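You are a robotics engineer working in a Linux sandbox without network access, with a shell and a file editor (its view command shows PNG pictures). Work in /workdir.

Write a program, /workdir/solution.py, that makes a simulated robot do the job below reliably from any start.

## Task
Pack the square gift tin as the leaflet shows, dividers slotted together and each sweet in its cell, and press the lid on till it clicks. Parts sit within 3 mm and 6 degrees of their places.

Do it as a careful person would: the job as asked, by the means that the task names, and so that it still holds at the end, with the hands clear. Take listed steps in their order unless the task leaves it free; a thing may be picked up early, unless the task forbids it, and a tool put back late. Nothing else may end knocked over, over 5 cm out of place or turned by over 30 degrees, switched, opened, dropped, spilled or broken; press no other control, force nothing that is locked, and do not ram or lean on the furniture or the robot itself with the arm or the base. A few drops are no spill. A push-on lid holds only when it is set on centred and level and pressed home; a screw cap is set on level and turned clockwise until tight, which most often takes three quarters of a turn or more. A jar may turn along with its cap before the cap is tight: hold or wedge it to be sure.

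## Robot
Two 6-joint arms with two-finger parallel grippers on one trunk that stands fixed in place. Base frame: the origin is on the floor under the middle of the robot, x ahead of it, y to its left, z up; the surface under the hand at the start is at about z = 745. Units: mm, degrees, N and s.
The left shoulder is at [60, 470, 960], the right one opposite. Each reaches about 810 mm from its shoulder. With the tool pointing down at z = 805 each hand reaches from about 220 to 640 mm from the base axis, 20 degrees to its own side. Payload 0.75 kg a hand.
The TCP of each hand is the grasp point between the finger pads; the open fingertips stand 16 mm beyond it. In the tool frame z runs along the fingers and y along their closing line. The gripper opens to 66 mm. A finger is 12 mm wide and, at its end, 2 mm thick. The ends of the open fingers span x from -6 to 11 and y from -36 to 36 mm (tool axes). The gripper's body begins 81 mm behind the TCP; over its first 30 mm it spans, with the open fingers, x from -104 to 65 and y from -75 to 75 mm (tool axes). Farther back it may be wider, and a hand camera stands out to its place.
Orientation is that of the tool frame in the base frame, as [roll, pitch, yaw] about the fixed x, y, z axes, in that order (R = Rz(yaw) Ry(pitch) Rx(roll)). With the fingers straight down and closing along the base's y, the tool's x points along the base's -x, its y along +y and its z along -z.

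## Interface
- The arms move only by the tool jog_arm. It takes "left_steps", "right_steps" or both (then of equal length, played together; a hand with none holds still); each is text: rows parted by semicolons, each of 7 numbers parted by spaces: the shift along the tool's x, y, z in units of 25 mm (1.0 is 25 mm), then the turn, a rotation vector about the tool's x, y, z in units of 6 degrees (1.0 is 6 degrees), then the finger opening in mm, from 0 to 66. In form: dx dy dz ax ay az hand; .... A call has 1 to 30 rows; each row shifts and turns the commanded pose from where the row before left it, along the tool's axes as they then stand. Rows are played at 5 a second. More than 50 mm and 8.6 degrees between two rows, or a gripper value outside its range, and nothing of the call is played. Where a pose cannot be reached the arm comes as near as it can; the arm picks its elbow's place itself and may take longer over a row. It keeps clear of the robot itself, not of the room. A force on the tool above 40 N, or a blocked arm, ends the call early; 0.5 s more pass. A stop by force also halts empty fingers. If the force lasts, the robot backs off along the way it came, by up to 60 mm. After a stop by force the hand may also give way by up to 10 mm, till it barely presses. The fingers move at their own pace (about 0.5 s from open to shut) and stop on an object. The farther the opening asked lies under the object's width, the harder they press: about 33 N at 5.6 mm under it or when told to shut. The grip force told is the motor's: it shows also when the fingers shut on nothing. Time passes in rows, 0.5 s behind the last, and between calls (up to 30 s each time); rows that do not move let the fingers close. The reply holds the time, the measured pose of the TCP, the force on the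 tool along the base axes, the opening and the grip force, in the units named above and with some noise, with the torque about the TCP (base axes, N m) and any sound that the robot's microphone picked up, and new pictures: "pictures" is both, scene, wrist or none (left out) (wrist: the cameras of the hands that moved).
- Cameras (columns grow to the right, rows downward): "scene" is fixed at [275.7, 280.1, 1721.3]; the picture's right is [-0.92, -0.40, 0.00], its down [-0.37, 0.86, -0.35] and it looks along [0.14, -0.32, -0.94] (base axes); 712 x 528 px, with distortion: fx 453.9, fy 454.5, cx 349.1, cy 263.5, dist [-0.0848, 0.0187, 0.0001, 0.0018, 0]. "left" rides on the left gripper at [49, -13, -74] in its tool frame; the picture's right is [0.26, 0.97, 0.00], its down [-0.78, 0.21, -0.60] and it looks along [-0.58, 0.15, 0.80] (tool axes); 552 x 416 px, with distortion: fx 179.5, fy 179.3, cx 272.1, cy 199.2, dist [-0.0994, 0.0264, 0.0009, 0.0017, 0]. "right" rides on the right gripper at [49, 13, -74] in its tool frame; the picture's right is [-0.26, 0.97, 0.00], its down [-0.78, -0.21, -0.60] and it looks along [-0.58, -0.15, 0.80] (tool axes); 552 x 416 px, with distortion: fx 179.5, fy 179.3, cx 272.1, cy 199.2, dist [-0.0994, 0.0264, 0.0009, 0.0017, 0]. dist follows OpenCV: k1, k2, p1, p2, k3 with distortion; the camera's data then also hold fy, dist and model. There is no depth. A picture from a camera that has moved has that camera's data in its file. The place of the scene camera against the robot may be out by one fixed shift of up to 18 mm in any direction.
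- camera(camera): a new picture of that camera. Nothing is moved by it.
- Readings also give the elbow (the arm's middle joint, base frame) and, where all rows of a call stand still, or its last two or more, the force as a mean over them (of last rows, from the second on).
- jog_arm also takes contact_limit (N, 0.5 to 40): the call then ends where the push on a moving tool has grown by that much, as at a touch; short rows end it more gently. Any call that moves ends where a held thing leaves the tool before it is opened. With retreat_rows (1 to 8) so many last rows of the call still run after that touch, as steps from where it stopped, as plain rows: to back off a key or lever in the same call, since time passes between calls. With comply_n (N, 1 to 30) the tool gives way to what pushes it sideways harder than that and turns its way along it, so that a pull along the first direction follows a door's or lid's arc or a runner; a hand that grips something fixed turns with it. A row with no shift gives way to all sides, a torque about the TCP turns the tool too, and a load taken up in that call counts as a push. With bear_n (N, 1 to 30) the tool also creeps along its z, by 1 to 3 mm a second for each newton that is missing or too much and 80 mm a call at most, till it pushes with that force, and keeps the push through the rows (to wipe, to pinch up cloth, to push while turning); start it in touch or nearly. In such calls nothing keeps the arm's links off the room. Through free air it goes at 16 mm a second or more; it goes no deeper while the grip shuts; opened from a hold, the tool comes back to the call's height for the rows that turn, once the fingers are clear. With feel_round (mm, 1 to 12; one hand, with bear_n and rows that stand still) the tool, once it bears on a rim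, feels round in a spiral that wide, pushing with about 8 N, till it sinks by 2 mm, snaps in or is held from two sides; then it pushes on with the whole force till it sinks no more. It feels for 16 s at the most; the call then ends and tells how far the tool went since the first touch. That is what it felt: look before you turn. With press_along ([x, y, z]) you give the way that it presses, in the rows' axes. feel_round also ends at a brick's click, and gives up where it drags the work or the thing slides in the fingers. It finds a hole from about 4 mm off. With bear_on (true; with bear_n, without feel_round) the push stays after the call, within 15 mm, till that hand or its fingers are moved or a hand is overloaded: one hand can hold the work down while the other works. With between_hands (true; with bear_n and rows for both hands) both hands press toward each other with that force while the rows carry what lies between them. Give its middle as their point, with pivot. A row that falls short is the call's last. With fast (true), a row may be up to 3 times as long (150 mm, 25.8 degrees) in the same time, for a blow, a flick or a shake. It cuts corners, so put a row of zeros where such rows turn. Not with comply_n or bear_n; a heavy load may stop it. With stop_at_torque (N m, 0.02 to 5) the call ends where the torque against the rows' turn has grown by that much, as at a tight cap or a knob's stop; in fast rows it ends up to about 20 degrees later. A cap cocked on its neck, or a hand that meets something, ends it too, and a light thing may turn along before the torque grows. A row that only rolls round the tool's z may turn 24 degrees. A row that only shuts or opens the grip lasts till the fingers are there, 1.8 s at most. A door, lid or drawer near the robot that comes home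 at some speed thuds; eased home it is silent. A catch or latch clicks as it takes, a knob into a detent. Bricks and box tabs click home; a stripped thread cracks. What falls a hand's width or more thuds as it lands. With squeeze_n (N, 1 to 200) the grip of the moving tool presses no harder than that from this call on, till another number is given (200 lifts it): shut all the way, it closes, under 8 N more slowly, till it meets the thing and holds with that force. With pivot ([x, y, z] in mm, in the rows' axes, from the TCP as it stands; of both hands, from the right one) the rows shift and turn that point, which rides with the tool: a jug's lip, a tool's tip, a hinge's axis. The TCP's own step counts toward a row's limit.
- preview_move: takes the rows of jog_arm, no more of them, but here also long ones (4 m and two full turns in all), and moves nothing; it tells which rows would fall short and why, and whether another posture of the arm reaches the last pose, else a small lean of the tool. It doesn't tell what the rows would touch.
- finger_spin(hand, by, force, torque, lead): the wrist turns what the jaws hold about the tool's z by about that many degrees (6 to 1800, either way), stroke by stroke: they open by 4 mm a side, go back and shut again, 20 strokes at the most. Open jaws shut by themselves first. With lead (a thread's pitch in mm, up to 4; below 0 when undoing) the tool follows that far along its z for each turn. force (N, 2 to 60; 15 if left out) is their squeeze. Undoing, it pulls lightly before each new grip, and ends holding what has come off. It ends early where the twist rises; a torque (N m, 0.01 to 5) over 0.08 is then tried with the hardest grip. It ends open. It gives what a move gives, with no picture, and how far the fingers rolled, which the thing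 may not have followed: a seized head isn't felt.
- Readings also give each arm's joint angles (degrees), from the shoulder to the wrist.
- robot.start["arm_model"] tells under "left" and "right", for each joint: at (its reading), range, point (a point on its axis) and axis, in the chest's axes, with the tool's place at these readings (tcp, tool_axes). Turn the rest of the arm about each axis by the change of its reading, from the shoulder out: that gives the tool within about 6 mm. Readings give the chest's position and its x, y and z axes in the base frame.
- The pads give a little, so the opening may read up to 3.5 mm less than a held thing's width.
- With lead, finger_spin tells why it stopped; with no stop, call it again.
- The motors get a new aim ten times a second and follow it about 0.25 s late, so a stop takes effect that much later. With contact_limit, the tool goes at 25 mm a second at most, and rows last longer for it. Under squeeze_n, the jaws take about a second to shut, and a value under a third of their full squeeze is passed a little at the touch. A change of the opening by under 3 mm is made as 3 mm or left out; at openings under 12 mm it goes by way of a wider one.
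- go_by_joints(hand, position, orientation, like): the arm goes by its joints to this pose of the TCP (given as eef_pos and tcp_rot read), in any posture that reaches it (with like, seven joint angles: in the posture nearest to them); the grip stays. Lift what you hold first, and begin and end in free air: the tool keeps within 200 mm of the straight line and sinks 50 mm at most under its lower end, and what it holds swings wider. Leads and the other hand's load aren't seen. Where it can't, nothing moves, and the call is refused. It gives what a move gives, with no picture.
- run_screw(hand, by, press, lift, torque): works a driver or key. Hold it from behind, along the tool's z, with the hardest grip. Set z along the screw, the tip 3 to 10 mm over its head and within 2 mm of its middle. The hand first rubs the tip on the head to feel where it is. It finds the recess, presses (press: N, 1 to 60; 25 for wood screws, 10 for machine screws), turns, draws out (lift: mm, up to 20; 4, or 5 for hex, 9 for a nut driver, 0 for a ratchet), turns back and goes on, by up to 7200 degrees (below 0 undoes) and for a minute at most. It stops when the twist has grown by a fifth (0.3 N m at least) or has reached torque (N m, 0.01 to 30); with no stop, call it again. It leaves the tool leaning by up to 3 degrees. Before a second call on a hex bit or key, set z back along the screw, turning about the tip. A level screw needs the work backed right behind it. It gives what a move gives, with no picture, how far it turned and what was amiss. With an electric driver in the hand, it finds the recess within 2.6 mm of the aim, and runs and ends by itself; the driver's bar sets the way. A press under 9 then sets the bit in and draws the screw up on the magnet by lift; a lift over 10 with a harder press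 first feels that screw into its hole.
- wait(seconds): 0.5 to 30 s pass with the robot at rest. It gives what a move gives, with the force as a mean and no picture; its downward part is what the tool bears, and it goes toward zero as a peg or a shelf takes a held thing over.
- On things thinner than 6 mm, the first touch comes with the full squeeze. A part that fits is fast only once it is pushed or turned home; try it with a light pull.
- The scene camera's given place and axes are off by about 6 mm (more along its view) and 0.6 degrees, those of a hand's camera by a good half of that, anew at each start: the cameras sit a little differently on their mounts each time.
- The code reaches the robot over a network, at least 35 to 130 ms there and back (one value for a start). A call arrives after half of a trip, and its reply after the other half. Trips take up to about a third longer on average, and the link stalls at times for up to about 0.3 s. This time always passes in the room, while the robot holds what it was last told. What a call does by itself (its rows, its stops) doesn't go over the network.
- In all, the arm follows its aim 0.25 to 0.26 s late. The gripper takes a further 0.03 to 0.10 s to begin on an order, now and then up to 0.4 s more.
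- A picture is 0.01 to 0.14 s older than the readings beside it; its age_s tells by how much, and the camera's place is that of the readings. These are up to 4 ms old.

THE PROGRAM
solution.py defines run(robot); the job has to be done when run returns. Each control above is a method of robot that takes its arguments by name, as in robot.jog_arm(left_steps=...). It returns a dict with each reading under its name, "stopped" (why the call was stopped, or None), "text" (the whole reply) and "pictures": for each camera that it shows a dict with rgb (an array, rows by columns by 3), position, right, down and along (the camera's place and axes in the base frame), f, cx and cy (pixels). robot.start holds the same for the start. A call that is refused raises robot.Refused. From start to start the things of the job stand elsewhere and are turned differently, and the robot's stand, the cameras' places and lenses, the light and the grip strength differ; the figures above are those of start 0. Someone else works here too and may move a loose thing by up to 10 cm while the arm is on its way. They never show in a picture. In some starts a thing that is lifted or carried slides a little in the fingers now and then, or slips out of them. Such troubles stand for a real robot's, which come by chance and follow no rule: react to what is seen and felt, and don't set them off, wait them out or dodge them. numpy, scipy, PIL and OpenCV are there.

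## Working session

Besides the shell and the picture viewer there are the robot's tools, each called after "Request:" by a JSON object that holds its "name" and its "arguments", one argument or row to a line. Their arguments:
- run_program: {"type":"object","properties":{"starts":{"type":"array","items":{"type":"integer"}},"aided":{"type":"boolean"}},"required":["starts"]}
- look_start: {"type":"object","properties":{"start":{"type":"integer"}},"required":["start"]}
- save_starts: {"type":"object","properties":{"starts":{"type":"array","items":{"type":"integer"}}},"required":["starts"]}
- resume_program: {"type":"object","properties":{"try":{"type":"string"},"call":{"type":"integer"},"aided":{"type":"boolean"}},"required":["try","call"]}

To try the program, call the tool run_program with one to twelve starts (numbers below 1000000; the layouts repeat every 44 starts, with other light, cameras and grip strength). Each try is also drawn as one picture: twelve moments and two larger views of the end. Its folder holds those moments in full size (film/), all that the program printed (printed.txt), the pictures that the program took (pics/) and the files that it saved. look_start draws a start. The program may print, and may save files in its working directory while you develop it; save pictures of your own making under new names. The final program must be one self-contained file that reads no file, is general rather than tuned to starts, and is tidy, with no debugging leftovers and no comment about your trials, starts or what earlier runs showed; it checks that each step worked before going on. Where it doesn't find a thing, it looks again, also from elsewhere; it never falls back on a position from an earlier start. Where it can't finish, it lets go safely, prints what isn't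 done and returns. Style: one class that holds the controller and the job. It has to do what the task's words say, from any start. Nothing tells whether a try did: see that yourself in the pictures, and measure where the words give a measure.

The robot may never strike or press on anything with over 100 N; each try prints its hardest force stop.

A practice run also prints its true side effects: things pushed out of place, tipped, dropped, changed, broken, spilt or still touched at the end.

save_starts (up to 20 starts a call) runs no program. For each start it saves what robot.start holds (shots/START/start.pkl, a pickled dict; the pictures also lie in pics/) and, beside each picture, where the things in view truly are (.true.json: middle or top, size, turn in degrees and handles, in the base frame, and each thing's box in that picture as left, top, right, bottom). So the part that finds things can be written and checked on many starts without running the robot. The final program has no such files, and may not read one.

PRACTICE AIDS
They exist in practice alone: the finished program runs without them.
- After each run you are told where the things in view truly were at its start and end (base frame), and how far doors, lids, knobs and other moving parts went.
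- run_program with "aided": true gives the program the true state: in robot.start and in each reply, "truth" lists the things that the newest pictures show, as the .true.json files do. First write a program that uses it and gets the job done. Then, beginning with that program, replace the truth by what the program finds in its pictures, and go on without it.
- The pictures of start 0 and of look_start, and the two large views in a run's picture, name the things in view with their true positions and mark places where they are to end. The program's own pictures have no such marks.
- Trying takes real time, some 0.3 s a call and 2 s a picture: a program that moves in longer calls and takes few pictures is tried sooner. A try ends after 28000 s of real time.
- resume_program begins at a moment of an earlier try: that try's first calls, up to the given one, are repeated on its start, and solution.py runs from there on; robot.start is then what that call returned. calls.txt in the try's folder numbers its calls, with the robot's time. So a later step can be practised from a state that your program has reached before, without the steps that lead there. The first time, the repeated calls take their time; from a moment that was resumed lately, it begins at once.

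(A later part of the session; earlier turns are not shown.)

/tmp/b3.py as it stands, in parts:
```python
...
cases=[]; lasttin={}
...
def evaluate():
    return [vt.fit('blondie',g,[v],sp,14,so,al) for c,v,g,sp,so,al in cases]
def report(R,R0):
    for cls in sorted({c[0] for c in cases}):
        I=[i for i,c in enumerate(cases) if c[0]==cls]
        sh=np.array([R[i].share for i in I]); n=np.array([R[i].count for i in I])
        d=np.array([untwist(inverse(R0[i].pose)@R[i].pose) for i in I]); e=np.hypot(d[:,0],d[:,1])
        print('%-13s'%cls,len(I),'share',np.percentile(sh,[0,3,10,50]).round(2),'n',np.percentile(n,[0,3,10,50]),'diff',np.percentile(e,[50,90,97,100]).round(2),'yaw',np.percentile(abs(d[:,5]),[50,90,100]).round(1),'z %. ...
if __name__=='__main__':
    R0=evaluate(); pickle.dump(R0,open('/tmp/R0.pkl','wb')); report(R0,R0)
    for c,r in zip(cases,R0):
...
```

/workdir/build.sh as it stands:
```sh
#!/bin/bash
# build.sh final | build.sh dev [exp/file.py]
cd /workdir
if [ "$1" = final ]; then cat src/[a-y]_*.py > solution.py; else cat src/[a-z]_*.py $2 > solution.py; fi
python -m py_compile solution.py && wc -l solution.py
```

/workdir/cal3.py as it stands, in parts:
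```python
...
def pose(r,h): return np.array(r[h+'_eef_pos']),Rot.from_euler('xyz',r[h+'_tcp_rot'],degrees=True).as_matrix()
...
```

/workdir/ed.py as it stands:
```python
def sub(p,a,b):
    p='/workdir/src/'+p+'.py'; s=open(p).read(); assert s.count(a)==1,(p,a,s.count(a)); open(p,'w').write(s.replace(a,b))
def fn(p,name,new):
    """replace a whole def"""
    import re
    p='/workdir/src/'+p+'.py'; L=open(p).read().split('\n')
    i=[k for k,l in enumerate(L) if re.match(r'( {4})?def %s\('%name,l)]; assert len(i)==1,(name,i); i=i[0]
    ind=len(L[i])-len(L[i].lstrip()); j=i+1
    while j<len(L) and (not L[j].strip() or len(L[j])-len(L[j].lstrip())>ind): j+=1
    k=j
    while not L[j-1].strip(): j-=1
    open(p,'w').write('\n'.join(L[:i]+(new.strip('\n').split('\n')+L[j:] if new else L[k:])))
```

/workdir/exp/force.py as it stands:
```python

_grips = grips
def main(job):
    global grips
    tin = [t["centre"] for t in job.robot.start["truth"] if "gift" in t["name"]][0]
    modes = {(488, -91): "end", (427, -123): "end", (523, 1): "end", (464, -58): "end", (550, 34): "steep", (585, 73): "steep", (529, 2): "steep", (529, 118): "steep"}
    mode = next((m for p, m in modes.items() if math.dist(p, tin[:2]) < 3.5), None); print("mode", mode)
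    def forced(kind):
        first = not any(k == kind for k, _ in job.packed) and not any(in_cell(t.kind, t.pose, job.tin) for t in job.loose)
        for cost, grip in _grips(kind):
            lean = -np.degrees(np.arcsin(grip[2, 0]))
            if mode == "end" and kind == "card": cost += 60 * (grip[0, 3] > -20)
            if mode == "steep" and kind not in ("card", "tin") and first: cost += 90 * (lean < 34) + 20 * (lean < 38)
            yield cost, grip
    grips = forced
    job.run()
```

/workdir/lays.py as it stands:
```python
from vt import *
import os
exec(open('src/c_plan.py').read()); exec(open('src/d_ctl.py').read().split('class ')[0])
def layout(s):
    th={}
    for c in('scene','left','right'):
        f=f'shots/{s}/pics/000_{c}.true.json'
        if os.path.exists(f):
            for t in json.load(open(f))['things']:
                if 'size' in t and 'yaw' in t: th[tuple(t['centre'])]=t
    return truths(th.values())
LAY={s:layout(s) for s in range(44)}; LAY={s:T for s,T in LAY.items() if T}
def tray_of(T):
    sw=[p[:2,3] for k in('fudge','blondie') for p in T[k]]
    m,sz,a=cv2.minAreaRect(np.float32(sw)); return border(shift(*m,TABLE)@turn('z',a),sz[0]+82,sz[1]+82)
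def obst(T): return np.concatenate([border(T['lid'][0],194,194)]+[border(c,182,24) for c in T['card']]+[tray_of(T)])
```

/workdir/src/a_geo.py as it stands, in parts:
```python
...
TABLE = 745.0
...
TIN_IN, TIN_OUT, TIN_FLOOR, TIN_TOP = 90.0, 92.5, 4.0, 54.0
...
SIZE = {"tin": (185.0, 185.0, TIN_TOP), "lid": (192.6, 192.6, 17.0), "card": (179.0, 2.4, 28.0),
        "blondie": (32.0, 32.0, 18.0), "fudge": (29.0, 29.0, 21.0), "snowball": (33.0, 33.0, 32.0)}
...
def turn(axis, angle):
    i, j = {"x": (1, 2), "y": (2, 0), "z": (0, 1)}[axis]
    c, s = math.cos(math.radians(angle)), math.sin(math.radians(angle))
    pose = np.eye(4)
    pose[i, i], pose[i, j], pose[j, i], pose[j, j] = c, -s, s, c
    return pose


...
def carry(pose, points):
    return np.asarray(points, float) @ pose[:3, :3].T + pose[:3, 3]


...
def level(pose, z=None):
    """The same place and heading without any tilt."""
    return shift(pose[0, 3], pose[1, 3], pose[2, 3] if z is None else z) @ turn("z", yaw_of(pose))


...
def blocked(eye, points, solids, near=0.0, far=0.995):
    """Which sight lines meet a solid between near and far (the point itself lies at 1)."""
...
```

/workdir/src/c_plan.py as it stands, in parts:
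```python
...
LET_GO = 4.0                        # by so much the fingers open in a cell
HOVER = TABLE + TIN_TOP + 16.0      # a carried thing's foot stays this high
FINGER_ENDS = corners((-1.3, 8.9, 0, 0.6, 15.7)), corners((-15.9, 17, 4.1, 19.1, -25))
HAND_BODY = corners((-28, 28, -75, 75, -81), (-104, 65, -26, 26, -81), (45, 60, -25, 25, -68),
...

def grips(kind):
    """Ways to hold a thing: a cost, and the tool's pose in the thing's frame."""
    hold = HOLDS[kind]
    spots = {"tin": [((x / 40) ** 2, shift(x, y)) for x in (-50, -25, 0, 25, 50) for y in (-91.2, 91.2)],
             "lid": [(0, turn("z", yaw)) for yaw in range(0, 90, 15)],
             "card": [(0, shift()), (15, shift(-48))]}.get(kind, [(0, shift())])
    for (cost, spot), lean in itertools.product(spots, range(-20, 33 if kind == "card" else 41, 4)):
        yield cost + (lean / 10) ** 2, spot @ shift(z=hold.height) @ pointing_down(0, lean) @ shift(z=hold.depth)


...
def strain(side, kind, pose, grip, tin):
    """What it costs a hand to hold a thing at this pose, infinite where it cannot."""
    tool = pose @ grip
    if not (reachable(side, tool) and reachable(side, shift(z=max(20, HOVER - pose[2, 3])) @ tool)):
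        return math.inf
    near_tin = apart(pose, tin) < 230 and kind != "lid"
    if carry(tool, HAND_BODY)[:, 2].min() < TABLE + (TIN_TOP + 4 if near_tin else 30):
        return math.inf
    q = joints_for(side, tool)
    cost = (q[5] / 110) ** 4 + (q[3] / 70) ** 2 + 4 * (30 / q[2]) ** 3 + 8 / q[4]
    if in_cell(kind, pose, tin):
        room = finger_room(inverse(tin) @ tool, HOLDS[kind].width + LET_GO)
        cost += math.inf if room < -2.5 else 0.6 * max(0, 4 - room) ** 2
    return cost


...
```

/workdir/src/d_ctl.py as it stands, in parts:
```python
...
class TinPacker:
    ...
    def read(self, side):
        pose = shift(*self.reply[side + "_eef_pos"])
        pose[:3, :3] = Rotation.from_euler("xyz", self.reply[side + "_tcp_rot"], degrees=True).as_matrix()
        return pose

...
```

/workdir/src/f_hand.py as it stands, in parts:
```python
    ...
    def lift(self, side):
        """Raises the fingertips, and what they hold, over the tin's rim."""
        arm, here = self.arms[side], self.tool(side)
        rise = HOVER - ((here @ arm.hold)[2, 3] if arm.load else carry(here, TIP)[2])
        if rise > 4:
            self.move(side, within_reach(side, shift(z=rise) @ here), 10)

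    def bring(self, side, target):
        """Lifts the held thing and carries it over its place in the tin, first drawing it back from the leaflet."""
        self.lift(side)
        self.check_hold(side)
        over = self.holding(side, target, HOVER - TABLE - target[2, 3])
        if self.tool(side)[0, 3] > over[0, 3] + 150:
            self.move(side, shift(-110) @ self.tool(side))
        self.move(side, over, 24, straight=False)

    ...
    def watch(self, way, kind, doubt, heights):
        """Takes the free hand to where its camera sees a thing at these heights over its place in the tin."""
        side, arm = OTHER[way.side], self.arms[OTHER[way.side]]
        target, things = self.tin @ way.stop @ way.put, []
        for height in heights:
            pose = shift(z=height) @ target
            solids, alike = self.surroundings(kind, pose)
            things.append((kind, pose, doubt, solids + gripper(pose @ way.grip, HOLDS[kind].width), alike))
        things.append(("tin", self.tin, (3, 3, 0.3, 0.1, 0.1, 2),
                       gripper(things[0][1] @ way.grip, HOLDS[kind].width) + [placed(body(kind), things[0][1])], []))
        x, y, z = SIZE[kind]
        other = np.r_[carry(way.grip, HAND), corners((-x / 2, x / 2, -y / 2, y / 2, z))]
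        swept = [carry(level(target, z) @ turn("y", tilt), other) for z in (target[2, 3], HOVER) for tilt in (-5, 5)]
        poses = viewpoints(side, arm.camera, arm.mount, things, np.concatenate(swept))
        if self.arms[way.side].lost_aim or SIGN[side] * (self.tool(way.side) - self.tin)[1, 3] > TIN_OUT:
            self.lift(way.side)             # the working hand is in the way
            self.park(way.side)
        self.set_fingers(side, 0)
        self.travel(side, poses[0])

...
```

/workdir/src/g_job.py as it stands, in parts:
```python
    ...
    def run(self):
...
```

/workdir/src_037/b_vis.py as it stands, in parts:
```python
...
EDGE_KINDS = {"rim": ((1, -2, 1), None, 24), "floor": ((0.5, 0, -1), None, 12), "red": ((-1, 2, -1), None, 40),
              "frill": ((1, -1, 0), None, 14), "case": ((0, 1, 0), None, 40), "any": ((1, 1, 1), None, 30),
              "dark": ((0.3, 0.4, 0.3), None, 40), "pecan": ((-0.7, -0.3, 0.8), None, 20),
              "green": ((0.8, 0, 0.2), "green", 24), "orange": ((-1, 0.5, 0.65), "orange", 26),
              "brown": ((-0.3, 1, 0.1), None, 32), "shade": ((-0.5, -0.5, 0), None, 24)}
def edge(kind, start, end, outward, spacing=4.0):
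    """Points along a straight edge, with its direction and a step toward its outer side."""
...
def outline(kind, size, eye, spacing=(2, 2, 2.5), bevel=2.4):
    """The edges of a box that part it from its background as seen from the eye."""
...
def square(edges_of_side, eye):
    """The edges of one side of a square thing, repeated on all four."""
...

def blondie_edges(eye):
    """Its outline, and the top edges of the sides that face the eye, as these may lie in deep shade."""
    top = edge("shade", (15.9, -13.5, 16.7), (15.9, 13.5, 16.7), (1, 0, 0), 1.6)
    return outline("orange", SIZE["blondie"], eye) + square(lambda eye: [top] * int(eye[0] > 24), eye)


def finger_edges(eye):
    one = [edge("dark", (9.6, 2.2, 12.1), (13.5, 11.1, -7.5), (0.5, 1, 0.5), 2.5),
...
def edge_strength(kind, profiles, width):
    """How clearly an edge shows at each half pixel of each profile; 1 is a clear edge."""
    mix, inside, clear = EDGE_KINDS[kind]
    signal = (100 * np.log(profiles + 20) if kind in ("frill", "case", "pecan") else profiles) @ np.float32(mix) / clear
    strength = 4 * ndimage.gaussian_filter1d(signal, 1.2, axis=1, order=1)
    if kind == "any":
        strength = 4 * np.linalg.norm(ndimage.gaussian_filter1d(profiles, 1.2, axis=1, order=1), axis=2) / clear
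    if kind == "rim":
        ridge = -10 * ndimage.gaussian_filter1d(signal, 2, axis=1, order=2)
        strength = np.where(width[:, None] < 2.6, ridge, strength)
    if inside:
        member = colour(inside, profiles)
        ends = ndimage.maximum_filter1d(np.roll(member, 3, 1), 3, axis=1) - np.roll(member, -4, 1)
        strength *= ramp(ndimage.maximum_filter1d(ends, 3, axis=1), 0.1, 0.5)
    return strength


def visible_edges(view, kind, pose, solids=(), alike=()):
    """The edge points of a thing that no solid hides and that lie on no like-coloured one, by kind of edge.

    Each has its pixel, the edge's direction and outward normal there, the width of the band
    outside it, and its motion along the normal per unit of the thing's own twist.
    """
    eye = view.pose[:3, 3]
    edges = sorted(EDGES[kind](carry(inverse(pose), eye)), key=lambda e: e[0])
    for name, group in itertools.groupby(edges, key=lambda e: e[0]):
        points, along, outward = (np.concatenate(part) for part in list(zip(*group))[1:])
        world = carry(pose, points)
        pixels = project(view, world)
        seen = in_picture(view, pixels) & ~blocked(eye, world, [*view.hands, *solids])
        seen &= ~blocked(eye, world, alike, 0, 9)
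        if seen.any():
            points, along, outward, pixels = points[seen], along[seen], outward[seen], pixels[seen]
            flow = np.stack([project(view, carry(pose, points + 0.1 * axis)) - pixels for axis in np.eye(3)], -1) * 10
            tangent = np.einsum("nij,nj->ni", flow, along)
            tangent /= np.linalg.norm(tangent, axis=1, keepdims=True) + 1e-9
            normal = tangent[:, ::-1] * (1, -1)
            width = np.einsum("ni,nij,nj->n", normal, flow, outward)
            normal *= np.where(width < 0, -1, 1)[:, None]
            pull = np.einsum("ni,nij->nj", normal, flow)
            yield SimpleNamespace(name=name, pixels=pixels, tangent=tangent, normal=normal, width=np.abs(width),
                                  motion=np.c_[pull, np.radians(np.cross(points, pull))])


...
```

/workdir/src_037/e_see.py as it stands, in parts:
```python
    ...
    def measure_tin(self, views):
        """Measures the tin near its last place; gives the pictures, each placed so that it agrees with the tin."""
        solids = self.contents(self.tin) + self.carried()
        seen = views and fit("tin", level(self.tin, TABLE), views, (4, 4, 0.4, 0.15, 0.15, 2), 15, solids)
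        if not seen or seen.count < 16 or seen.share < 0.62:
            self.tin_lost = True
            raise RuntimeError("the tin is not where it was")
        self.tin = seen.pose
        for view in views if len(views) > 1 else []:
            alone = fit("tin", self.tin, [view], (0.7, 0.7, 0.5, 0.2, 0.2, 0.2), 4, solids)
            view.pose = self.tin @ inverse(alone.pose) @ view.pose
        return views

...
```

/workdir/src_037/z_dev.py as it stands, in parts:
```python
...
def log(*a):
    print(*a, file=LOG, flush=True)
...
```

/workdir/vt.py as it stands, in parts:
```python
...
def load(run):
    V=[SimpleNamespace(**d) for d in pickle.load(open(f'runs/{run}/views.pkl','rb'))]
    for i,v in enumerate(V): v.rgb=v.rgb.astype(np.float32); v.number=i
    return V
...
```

```bash
cd /workdir && cp -r src src_040 && cat > /tmp/p2.py <<'E'
from ed import *
fn('b_vis','blondie_edges','''
def blondie_edges(eye):
    """Its outline, and the top edges of the sides that face the eye, as these may lie in deep shade."""
    top = edge("shade", (15.9, -13.5, 16.7), (15.9, 13.5, 16.7), (1, 0, 0), 1.6)
    return [("crust" if points[:, 2].min() > 14 else kind, points, *rest)
            for kind, points, *rest in outline("orange", SIZE["blondie"], eye)] + square(lambda eye: [top] * int(eye[0] > 24), eye)
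''')
sub('b_vis','''    mix, inside, clear = EDGE_KINDS[kind]
''','''    if kind == "crust":                     # bright light bleaches a blondie's top
        return np.maximum(edge_strength("orange", profiles, width), CR * edge_strength("shade", profiles, width))
    mix, inside, clear = EDGE_KINDS[kind]
''')
sub('b_vis','seen &= ~blocked(eye, world, alike, 0, 9)\n        if','seen &= ~blocked(eye, world, alike, 0, SF if name == "shade" else 9)\n        if')
E
PYTHONPATH=.:$PYTHONPATH python /tmp/p2.py
cat > /tmp/b4.py <<'E'
from b3 import *
R0=pickle.load(open('/tmp/R0.pkl','rb'))
for vt.CR,vt.SF in ((0,1),(0.3,9),(0.3,1),(0.6,1),(1,1)):
    print(vt.CR,vt.SF); R=evaluate(); report(R,R0)
    print(' '.join('%s:%d=%.2f'%(c[1].run[4:],c[1].number,r.share) for c,r,r0 in zip(cases,R,R0) if min(r.share,r0.share)<0.7))
E
time PYTHONPATH=.:/tmp:$PYTHONPATH python /tmp/b4.py
```

```text
0 1
follow        110 share [0.47 0.67 0.9  1.  ] n [27.  34.  42.6 54. ] diff [0. 0. 0. 0.] yaw [0. 0. 0.] z 0.00
follow upper  166 share [0.77 0.87 0.96 1.  ] n [27. 34. 36. 41.] diff [0.06 0.22 0.39 0.6 ] yaw [0.2 0.5 1. ] z -0.07
pack          65 share [0.69 0.75 0.81 0.83] n [45.  52.6 62.  64. ] diff [0. 0. 0. 0.] yaw [0. 0. 0.] z -0.00
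pack upper    73 share [0.6  0.66 0.69 1.  ] n [29.  30.  32.2 45. ] diff [0.57 1.21 1.43 5.31] yaw [0.2 0.5 0.9] z 0.12
pick          252 share [0.   0.03 0.83 1.  ] n [ 0.    2.53 64.   77.  ] diff [0. 0. 0. 0.] yaw [0. 0. 0.] z 0.00
pick upper    50 share [0.46 0.55 0.58 1.  ] n [21.   24.94 27.   47.  ] diff [0.53 0.9  5.15 5.95] yaw [0.4 1.4 2.6] z 0.25
start132:102=0.00 start132:103=0.00 start132:104=0.00 start136:104=0.47 start136:107=0.66 start136:111=0.69 start139:109=0.68 start142:103=0.54 start152:111=0.68 start152:112=0.69 start152:116=0.69 start154:106=0.01 start154:107=0.03 start154:108=0.06 start119:106=0.00 start119:107=0.12 start119:108=0.00 start160:108=0.03 start160:109=0.03 start160:110=0.00 start176:118=0.70 start178:114=0.60 start77:125=0.66 start81:125=0.69 start85:113=0.69 start85:118=0.69 start10:116=0.64 start120:128=0.67 start120:129=0.59 start120:130=0.56 start120:131=0.58 start120:140=0.58 start120:141=0.56 start120:142=0.64 start120:151=0.62 start120:152=0.55 start120:153=0.55 start120:162=0.60 start120:163=0.46 start120:164=0.61 start120:173=0.64 start120:177=0.67 start121:122=0.66 start21:119=0.65
0.3 9
follow        110 share [0.48 0.71 0.97 1.  ] n [28.  35.  42.9 54. ] diff [0.   0.04 0.18 0.31] yaw [0.  0.  0.7] z -0.02
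follow upper  166 share [0.83 0.89 0.97 1.  ] n [21. 22. 23. 28.] diff [0.   0.01 0.06 0.44] yaw [0.  0.  1.1] z -0.01
pack          65 share [0.78 0.8  0.81 0.84] n [60.   60.92 62.   64.  ] diff [0.   0.08 0.11 0.11] yaw [0.  0.1 0.3] z -0.02
pack upper    73 share [0.87 0.9  0.93 1.  ] n [26. 27. 27. 29.] diff [0.01 0.82 1.13 5.81] yaw [0.  0.7 1.3] z -0.01
pick          252 share [0.03 0.22 0.83 1.  ] n [ 3. 13. 64. 77.] diff [ 0.    0.   10.16 15.19] yaw [0.  0.  5.7] z 0.00
pick upper    50 share [0.65 0.75 0.77 1.  ] n [13. 24. 25. 29.] diff [0.01 4.24 5.41 7.75] yaw [0.  1.1 2. ] z -0.00
start132:102=0.22 start132:103=0.22 start132:104=0.24 start136:104=0.48 start136:107=0.66 start142:103=0.73 start154:106=0.22 start154:107=0.20 start154:108=0.06 start119:106=0.22 start119:107=0.12 start119:108=0.14 start160:108=0.22 start160:109=0.03 start160:110=0.19 start85:113=0.87 start10:116=0.64 start120:128=1.00 start120:129=0.77 start120:130=0.91 start120:131=0.65 start120:140=0.77 start120:141=0.78 start120:142=0.83 start120:151=0.81 start120:152=0.75 start120:153=0.81 start120:162=0.77 start120:163=0.75 start120:164=0.90 start120:173=0.81 start120:177=1.00 start21:119=0.63
0.3 1
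follow        110 share [0.48 0.71 0.97 1.  ] n [28.  35.  42.9 54. ] diff [0.   0.04 0.18 0.31] yaw [0.  0.  0.7] z -0.02
follow upper  166 share [0.77 0.87 0.96 1.  ] n [27. 34. 36. 41.] diff [0.07 0.23 0.39 0.6 ] yaw [0.2 0.5 1.1] z -0.07
pack          65 share [0.78 0.8  0.81 0.84] n [60.   60.92 62.   64.  ] diff [0.   0.08 0.11 0.11] yaw [0.  0.1 0.3] z -0.02
pack upper    73 share [0.76 0.9  0.95 1.  ] n [38. 42. 44. 45.] diff [0.58 1.21 1.43 5.42] yaw [0.1 0.5 1. ] z 0.13
pick          252 share [0.03 0.22 0.83 1.  ] n [ 3. 13. 64. 77.] diff [ 0.    0.   10.16 15.19] yaw [0.  0.  5.7] z 0.00
pick upper    50 share [0.75 0.8  0.81 1.  ] n [38.  39.  39.9 47. ] diff [0.59 4.22 6.27 7.37] yaw [0.4 1.4 2.6] z 0.29
start132:102=0.22 start132:103=0.22 start132:104=0.24 start136:104=0.48 start136:107=0.66 start142:103=0.73 start154:106=0.22 start154:107=0.20 start154:108=0.06 start119:106=0.22 start119:107=0.12 start119:108=0.14 start160:108=0.22 start160:109=0.03 start160:110=0.19 start85:113=0.87 start10:116=0.64 start120:128=1.00 start120:129=0.81 start120:130=0.95 start120:131=0.85 start120:140=0.79 start120:141=0.81 start120:142=0.85 start120:151=0.81 start120:152=0.75 start120:153=0.85 start120:162=0.83 start120:163=0.81 start120:164=0.93 start120:173=0.81 start120:177=1.00 start21:119=0.63
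0.6 1
follow        110 share [0.64 0.74 1.   1.  ] n [30.   35.27 41.9  54.  ] diff [0.   0.16 0.37 1.09] yaw [0.  0.1 1.8] z -0.06
follow upper  166 share [0.77 0.87 0.96 1.  ] n [27.   33.95 36.   41.  ] diff [0.08 0.24 0.38 0.81] yaw [0.2 0.6 1.1] z -0.11
pack          65 share [0.81 0.81 0.81 0.84] n [62. 62. 62. 64.] diff [0.04 0.1  0.12 0.16] yaw [0.  0.2 0.3] z -0.06
pack upper    73 share [0.85 0.98 1.   1.  ] n [41.  44.  44.2 46. ] diff [0.62 1.23 1.54 6.82] yaw [0.2 0.6 1.1] z 0.09
pick          252 share [0.15 0.22 0.83 1.  ] n [ 9. 14. 64. 77.] diff [ 0.    0.   10.59 15.72] yaw [0.  0.  5.2] z 0.00
pick upper    50 share [0.75 0.78 0.83 1.  ] n [39. 39. 40. 47.] diff [0.55 4.21 6.27 7.36] yaw [0.4 1.3 2.6] z 0.16
start132:102=0.22 start132:103=0.22 start132:104=0.24 start136:104=0.74 start136:107=0.66 start142:103=0.73 start153:108=0.64 start154:106=0.22 start154:107=0.22 start154:108=0.17 start119:106=0.15 start119:107=0.22 start119:108=0.28 start160:108=0.22 start160:109=0.22 start160:110=0.19 start85:113=0.87 start10:116=0.64 start120:128=0.85 start120:129=0.83 start120:130=0.95 start120:131=0.85 start120:140=0.81 start120:141=0.75 start120:142=0.85 start120:151=0.84 start120:152=0.75 start120:153=0.85 start120:162=0.83 start120:163=0.89 start120:164=0.98 start120:173=0.81 start120:177=1.00 start21:119=0.92
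1 1
follow        110 share [0.64 0.82 0.97 1.  ] n [32.  37.  42.9 54. ] diff [0.03 0.21 0.42 1.16] yaw [0.  0.2 2. ] z -0.11
follow upper  166 share [0.79 0.87 0.96 1.  ] n [28. 34. 36. 41.] diff [0.1  0.26 0.38 0.82] yaw [0.2 0.6 1.1] z -0.14
pack          65 share [0.79 0.79 0.81 0.83] n [61. 61. 62. 64.] diff [0.07 0.11 0.13 0.16] yaw [0.1 0.2 0.3] z -0.09
pack upper    73 share [0.82 0.86 0.96 1.  ] n [41.   41.16 44.   46.  ] diff [0.66 1.4  2.03 6.82] yaw [0.2 0.6 1.1] z 0.08
pick          252 share [0.19 0.22 0.83 1.  ] n [11.   14.53 64.   77.  ] diff [ 0.    0.01 10.57 15.73] yaw [0.  0.  6.2] z -0.01
pick upper    50 share [0.75 0.79 0.85 1.  ] n [39.   39.47 40.   46.  ] diff [0.57 4.2  6.27 7.36] yaw [0.4 1.4 2.7] z 0.12
start132:102=0.22 start132:103=0.22 start132:104=0.28 start136:104=0.79 start136:107=0.65 start142:103=0.70 start154:106=0.22 start154:107=0.22 start154:108=0.19 start119:106=0.22 start119:107=0.22 start119:108=0.29 start160:108=0.22 start160:109=0.22 start160:110=0.19 start85:113=0.87 start10:116=0.64 start120:128=0.85 start120:129=0.85 start120:130=0.95 start120:131=0.85 start120:140=0.81 start120:141=0.78 start120:142=0.85 start120:151=0.84 start120:152=0.75 start120:153=0.85 start120:162=0.85 start120:163=0.89 start120:164=1.00 start120:173=0.84 start120:177=1.00 start21:119=0.97
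real	2m40.875s
user	5m4.682s
sys	0m3.093s
```

```bash
cd /workdir && cat > /tmp/b5.py <<'E'
from b3 import *
import b3
b3.cases[:]=[c for c in cases if c[0].startswith('pack')]
def errs(R):
    out=collections.defaultdict(list)
    for (c,v,g,*_),r in zip(cases,R):
        if not v.truth: continue
        tin=[v.pose@p for k,p,g in v.fits if k=='tin'][-1]
        T=[t for t in v.truth if 'gift' in t['name']]; B=[t for t in v.truth if 'blond' in t['name'] and T and math.dist(t['centre'][:2],T[0]['centre'][:2])<20 and abs(t['centre'][2]-r.pose[2,3]-9)<6]
        if not B: continue
        e=(r.pose[:2,3]-tin[:2,3])-(np.array(B[0]['centre'][:2])-T[0]['centre'][:2])
        d=v.pose[:2,3]-r.pose[:2,3]; d/=np.linalg.norm(d)
        out[c].append((e@d,e[0]*d[1]-e[1]*d[0]))
    for c,e in out.items(): e=np.array(e); print('  ',c,len(e),'mean',e.mean(0).round(2),'sd',e.std(0).round(2),'abs',np.percentile(np.hypot(*e.T),[50,90,100]).round(2))
for vt.CR,vt.SF in ((0,9),(0,1),(0.3,9),(0.3,1),(0.4,1),(0.6,1)):
    print(vt.CR,vt.SF); errs(evaluate())
E
time PYTHONPATH=.:/tmp:$PYTHONPATH python /tmp/b5.py
```

```text
0 9
   pack 65 mean [-0.5  -0.09] sd [0.54 0.43] abs [0.69 1.26 2.37]
   pack upper 72 mean [-0.74 -0.1 ] sd [0.93 0.49] abs [0.99 1.67 5.44]
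0 1
   pack 65 mean [-0.5  -0.09] sd [0.54 0.43] abs [0.69 1.26 2.37]
   pack upper 72 mean [-0.2  -0.14] sd [0.49 0.47] abs [0.61 1.1  1.42]
0.3 9
   pack 65 mean [-0.49 -0.09] sd [0.53 0.43] abs [0.68 1.25 2.37]
   pack upper 72 mean [-0.62 -0.1 ] sd [0.5  0.47] abs [0.82 1.48 1.69]
0.3 1
   pack 65 mean [-0.49 -0.09] sd [0.53 0.43] abs [0.68 1.25 2.37]
   pack upper 72 mean [-0.19 -0.12] sd [0.49 0.47] abs [0.6  1.1  1.41]
0.4 1
   pack 65 mean [-0.48 -0.09] sd [0.54 0.43] abs [0.68 1.25 2.37]
   pack upper 72 mean [-0.19 -0.16] sd [0.49 0.65] abs [0.62 1.13 4.07]
0.6 1
   pack 65 mean [-0.46 -0.1 ] sd [0.53 0.43] abs [0.67 1.19 2.32]
   pack upper 72 mean [-0.16 -0.11] sd [0.49 0.64] abs [0.59 1.07 4.07]
real	0m44.142s
user	1m17.726s
sys	0m3.699s
```

```bash
cd /workdir && cat > /tmp/p3.py <<'E'
from ed import *
fn('b_vis','blondie_edges','''
def blondie_edges(eye):
    """Its outline, and the top edges of the sides that face the eye, as these may lie in deep shade."""
    around = [("crust" if points[:, 2].min() > 14 else kind, points, *rest)
              for kind, points, *rest in outline("orange", SIZE["blondie"], eye)]
    top = edge("shade", (15.9, -13.5, 16.7), (15.9, 13.5, 16.7), (1, 0, 0), 1.6)
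    return around + square(lambda eye: [top] * int(eye[0] > 24), eye)
''')
sub('b_vis','CR * edge_strength("shade", profiles, width))','edge_strength("shade", profiles, width) / 4)')
sub('b_vis','0, SF if name == "shade" else 9)','0, 1 if name == "shade" else 9)')
# dividers are carried higher
sub('c_plan','''HOVER = TABLE + TIN_TOP + 16.0      # a carried thing's foot stays this high
''','')
sub('c_plan','''def grips(kind):''','''def headroom(kind):
    """How high the foot of a carried thing stays; a divider may tip in the fingers."""
    return TABLE + TIN_TOP + (30.0 if kind == "card" else 16.0)


def grips(kind):''')
sub('c_plan','max(20, HOVER - pose[2, 3])','max(20, headroom(kind) - pose[2, 3])')
sub('f_hand','rise = HOVER - (','rise = headroom(arm.load) - (')
sub('f_hand','HOVER - TABLE - target[2, 3])','headroom(self.arms[side].load) - TABLE - target[2, 3])')
sub('f_hand','''        swept = [carry(level(target, z) @ turn("y", tilt), other) for z in (target[2, 3], HOVER) for tilt in (-5, 5)]
''','''        swept = [carry(level(target, z) @ turn("y", tilt), other)
                 for z in (target[2, 3], headroom(kind)) for tilt in (-5, 5)]
''')
E
PYTHONPATH=.:$PYTHONPATH python /tmp/p3.py
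cat > /tmp/b6.py <<'E'
from b3 import *
R0=pickle.load(open('/tmp/R0.pkl','rb')); R=evaluate(); report(R,R0)
print(' '.join('%s:%d=%.2f'%(c[1].run[4:],c[1].number,r.share) for c,r,r0 in zip(cases,R,R0) if min(r.share,r0.share)<0.7))
E
PYTHONPATH=.:/tmp:$PYTHONPATH python /tmp/b6.py
# tin fits by measure_tin: share against count
cat runs/03[0-9]_*/log.txt runs/040_*/log.txt | grep -B3 "TROUBLE the tin is not" | grep "fit tin" | awk '{print $(NF-1), $NF}' | tr '\n' ';'; echo
python - <<'E'
import glob,re,numpy as np
R=[]
for f in glob.glob('/workdir/runs/0[34]*/log.txt'):
    L=open(f).read().split('\n'); on=False
    for i,l in enumerate(L):
        if l.startswith('SNAP'): on=True
        m=re.match(r'\s+fit tin \[(.*?)\].* n (\d+) ([\d.]+)$',l)
        if on and m and float(m[3])<0.72: R.append((f.split('/')[3],m[1].count(',')+1,int(m[2]),float(m[3]),'T' if L[i+1].startswith('TROUBLE') else ''))
print(len(R)); print([r for r in R if r[4] or r[1]>1])
E
```

```text
follow        110 share [0.47 0.67 0.95 1.  ] n [27. 34. 43. 53.] diff [0.   0.02 0.09 0.31] yaw [0.  0.  0.8] z -0.01
follow upper  166 share [0.77 0.87 0.96 1.  ] n [27. 34. 36. 41.] diff [0.07 0.24 0.39 0.6 ] yaw [0.2 0.5 1. ] z -0.07
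pack          65 share [0.75 0.8  0.81 0.84] n [58.   60.92 62.   64.  ] diff [0.   0.05 0.1  0.1 ] yaw [0.  0.1 0.2] z -0.01
pack upper    73 share [0.7  0.77 0.91 1.  ] n [33. 38. 43. 45.] diff [0.58 1.19 1.42 5.4 ] yaw [0.2 0.5 0.9] z 0.13
pick          252 share [0.   0.15 0.83 1.  ] n [ 0. 11. 64. 77.] diff [ 0.    0.    0.   14.82] yaw [0.  0.  4.1] z 0.00
pick upper    50 share [0.75 0.78 0.82 1.  ] n [37.   37.47 39.   47.  ] diff [0.59 4.07 5.73 7.02] yaw [0.3 1.4 2.7] z 0.30
start132:102=0.22 start132:103=0.00 start132:104=0.05 start136:104=0.47 start136:107=0.66 start142:103=0.66 start154:106=0.22 start154:107=0.18 start154:108=0.06 start119:106=0.00 start119:107=0.12 start119:108=0.11 start160:108=0.22 start160:109=0.03 start160:110=0.00 start85:113=0.87 start10:116=0.64 start120:128=1.00 start120:129=0.93 start120:130=0.95 start120:131=0.85 start120:140=0.77 start120:141=0.83 start120:142=0.93 start120:151=0.79 start120:152=0.75 start120:153=0.84 start120:162=0.81 start120:163=0.85 start120:164=0.91 start120:173=0.79 start120:177=0.96 start21:119=0.63
15 0.06;6 0.08;2 0.02;8 0.03;68 0.28;0 0.00;72 0.40;0 0.00;152 0.59;31 0.11;
107
[('030_start141', 2, 15, 0.06, 'T'), ('035_start118', 2, 184, 0.67, ''), ('040_start10', 2, 154, 0.71, ''), ('040_start128', 2, 31, 0.11, 'T'), ('031_start146', 2, 160, 0.69, ''), ('031_start146', 2, 142, 0.63, ''), ('039_start78', 2, 150, 0.7, ''), ('039_start78', 2, 129, 0.66, ''), ('039_start78', 2, 133, 0.63, ''), ('039_start85', 2, 117, 0.7, ''), ('039_start85', 2, 189, 0.71, ''), ('035_start176', 2, 160, 0.71, ''), ('035_start176', 2, 154, 0.71, ''), ('039_start120', 2, 193, 0.7, ''), ('039_start120', 2, 175, 0.66, ''), ('039_start120', 2, 160, 0.64, ''), ('040_start0', 2, 195, 0.69, ''), ('040_start0', 2, 8, 0.03, 'T'), ('040_start0',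 2, 147, 0.69, ''), ('040_start0', 2, 126, 0.63, ''), ('040_start0', 2, 68, 0.28, 'T'), ('040_start0', 1, 72, 0.4, 'T'), ('040_start120', 2, 175, 0.63, ''), ('040_start120', 2, 178, 0.67, ''), ('040_start120', 2, 152, 0.59, 'T'), ('040_start120', 2, 182, 0.67, ''), ('040_start120', 2, 169, 0.7, ''), ('040_start120', 2, 197, 0.71, ''), ('039_start77', 2, 160, 0.7, '')]
```

```bash
cd /workdir && cat > /tmp/p4.py <<'E'
from ed import *
sub('e_see','seen.count < 16 or seen.share < 0.62:','seen.count < 16 or seen.share < (0.62 if seen.count < 100 else 0.56):')
E
PYTHONPATH=.:$PYTHONPATH python /tmp/p4.py; ./build.sh dev exp/force.py
(python syn.py real 0 2 3 4 5 7 8 9 10 12 13 14 16 17 21 22 23 > /tmp/s1.txt 2>/tmp/w1.txt &) ; timeout 560 python syn.py real 24 25 27 28 29 30 31 32 33 34 36 37 38 40 41 42 43 > /tmp/s2.txt 2>/tmp/w2.txt; cat /tmp/s1.txt /tmp/s2.txt; cat /tmp/w1.txt /tmp/w2.txt | sort | uniq -c
```

```text
1832 solution.py
0 (523,1,-34)->(343,-19,0) legs 1 room 34 c:1 4  c:2 1  b:2  b:1  f:10 5 4 4  s:3 2 1 1  l:2  4s
2 (470,125,88)->(350,85,90) legs 2 room 14 c:1 1  c:1 1  b:11  b:6  f:13* 13* 9 5  s:10* 10* 6 2  l:7  13s
3 (491,98,36)->(361,-12,0) legs 1 room 20 c:1 5  c:3 2  b:5  b:1  f:13* 5 4 4  s:4 3 1 1  l:4  6s
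4 (474,56,1)->(434,36,0) legs 1 room 16 c:2 4  c:3 1  b:15  b:7  f:17* 14* 12 5  s:13* 17* 5 3  l:5  12s
5 (454,76,-14)->(344,26,0) legs 1 room 16 c:1 2  c:1 1  b:5  b:2  f:13* 7 5 4  s:6 5 2 1  l:1  5s
7 (522,40,-80)->(362,-10,-90) legs 1 room 49 c:3 2  c:1 4  b:4  b:1  f:13* 5 5 4  s:4 3 1 1  l:2  5s
8 (504,65,-84)->(364,-5,-88) legs 1 room 21 c:3 2  c:1 4  b:4  b:1  f:13* 5 5 4  s:4 4 1 1  l:3  5s
9 (427,-123,89)->(337,-23,-90) legs 3 room 11 c:2 1  c:1 4  b:3  b:1  f:9 5 4 4  s:3 2 1 1  l:3  3s
10 (550,34,-63)->(440,34,-90) legs 1 room 51 c:4 2  c:2 5  b:26  b:7  f:22* 15* 14 5  s:18* 19* 5 3  l:4  13s
12 (526,68,37)->(436,28,0) legs 1 room 29 c:2 5  c:4 2  b:13  b:6  f:16* 14* 11 5  s:13* 18* 4 2  l:9  14s
24 (474,64,40)->(404,14,0) legs 1 room 17 c:2 4  c:3 2  b:8  b:3  f:14* 11 6 4  s:10 9 2 1  l:3  5s
25 (431,-28,-72)->(361,-8,-90) legs 1 room 32 c:2 1  c:1 4  b:3  b:1  f:13* 5 5 4  s:4 3 1 1  l:2  5s
27 (582,-52,27)->(392,8,0) legs 1 room 36 c:1 4  c:3 1  b:4  b:2  f:13* 8 5 4  s:7 7 1 1  l:5  4s
28 (520,26,-43)->(400,6,0) legs 1 room 24 c:2 5  c:3 2  b:8  b:3  f:14* 8 5 4  s:8 7 2 1  l:3  3s
29 (416,98,74)->(356,8,-90) legs 1 room 20 c:2 1  c:1 2  b:3  b:2  f:12* 6 5 4  s:5 4 1 1  l:9  5s
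30 (540,-2,-12)->(400,8,0) legs 1 room 45 c:2 5  c:3 1  b:5  b:3  f:13* 9 5 4  s:8 7 2 1  l:3  4s
31 (435,14,-80)->(345,-16,-90) legs 1 room 37 c:3 2  c:1 4  b:3  b:1  f:11 5 4 4  s:3 2 1 1  l:2  3s
32 (545,-46,-5)->(325,-66,0) legs 3 room 10 c:2 14  c:4 2  b:2  b:1  f:5 4 4 4  s:1 1 1 1  l:3  3s
33 (585,73,-88)->(435,33,-89) legs 1 room 14 c:4 2  c:2 4  b:17  b:7  f:19* 14* 12 5  s:14* 17* 4 3  l:6  12s
34 (464,-58,-72)->(404,-8,-90) legs 1 room 19 c:5 2  c:2 7  b:4  b:2  f:14* 6 5 4  s:6 6 1 1  l:11  3s
36 (488,0,80)->(338,-20,-90) legs 1 room 43 c:2 1  c:1 4  b:3  b:1  f:10 5 4 4  s:3 2 1 1  l:3  2s
37 (529,2,-86)->(439,32,90) legs 1 room 68 c:4 2  c:2 5  b:16  b:7  f:19* 15* 13 5  s:14* 18* 5 3  l:6  11s
38 (520,-9,-33)->(360,-9,0) legs 1 room 38 c:1 4  c:3 2  b:2  b:1  f:12* 5 4 4  s:4 3 1 1  l:3  6s
40 (488,-91,6)->(448,-11,0) legs 1 room 15 c:4 14  c:9 4  b:14  b:4  f:21* 11 7 5  s:12 11 2 2  l:9  5s
41 (486,94,61)->(386,14,-90) legs 1 room 17 c:3 1  c:1 4  b:5  b:2  f:13* 8 5 4  s:7 7 2 1  l:2  5s
42 (501,4,-83)->(411,14,-90) legs 1 room 24 c:4 2  c:2 5  b:6  b:3  f:14* 11 7 4  s:10 10 2 1  l:7  4s
43 (530,-42,-82)->(360,-12,-90) legs 1 room 40 c:3 1  c:1 4  b:3  b:1  f:12* 5 4 4  s:4 3 1 1  l:2  5s
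     55 W blondie right direct   
      1 W blondie right direct  steep 
    110 W card left direct   
      1 W card left direct  steep 
      1 W card right direct  steep 
     82 W fudge right direct   
     30 W fudge right via   
     26 W lid left direct   
      1 W lid left direct  steep 
     96 W snowball right direct   
     12 W snowball right via   
```

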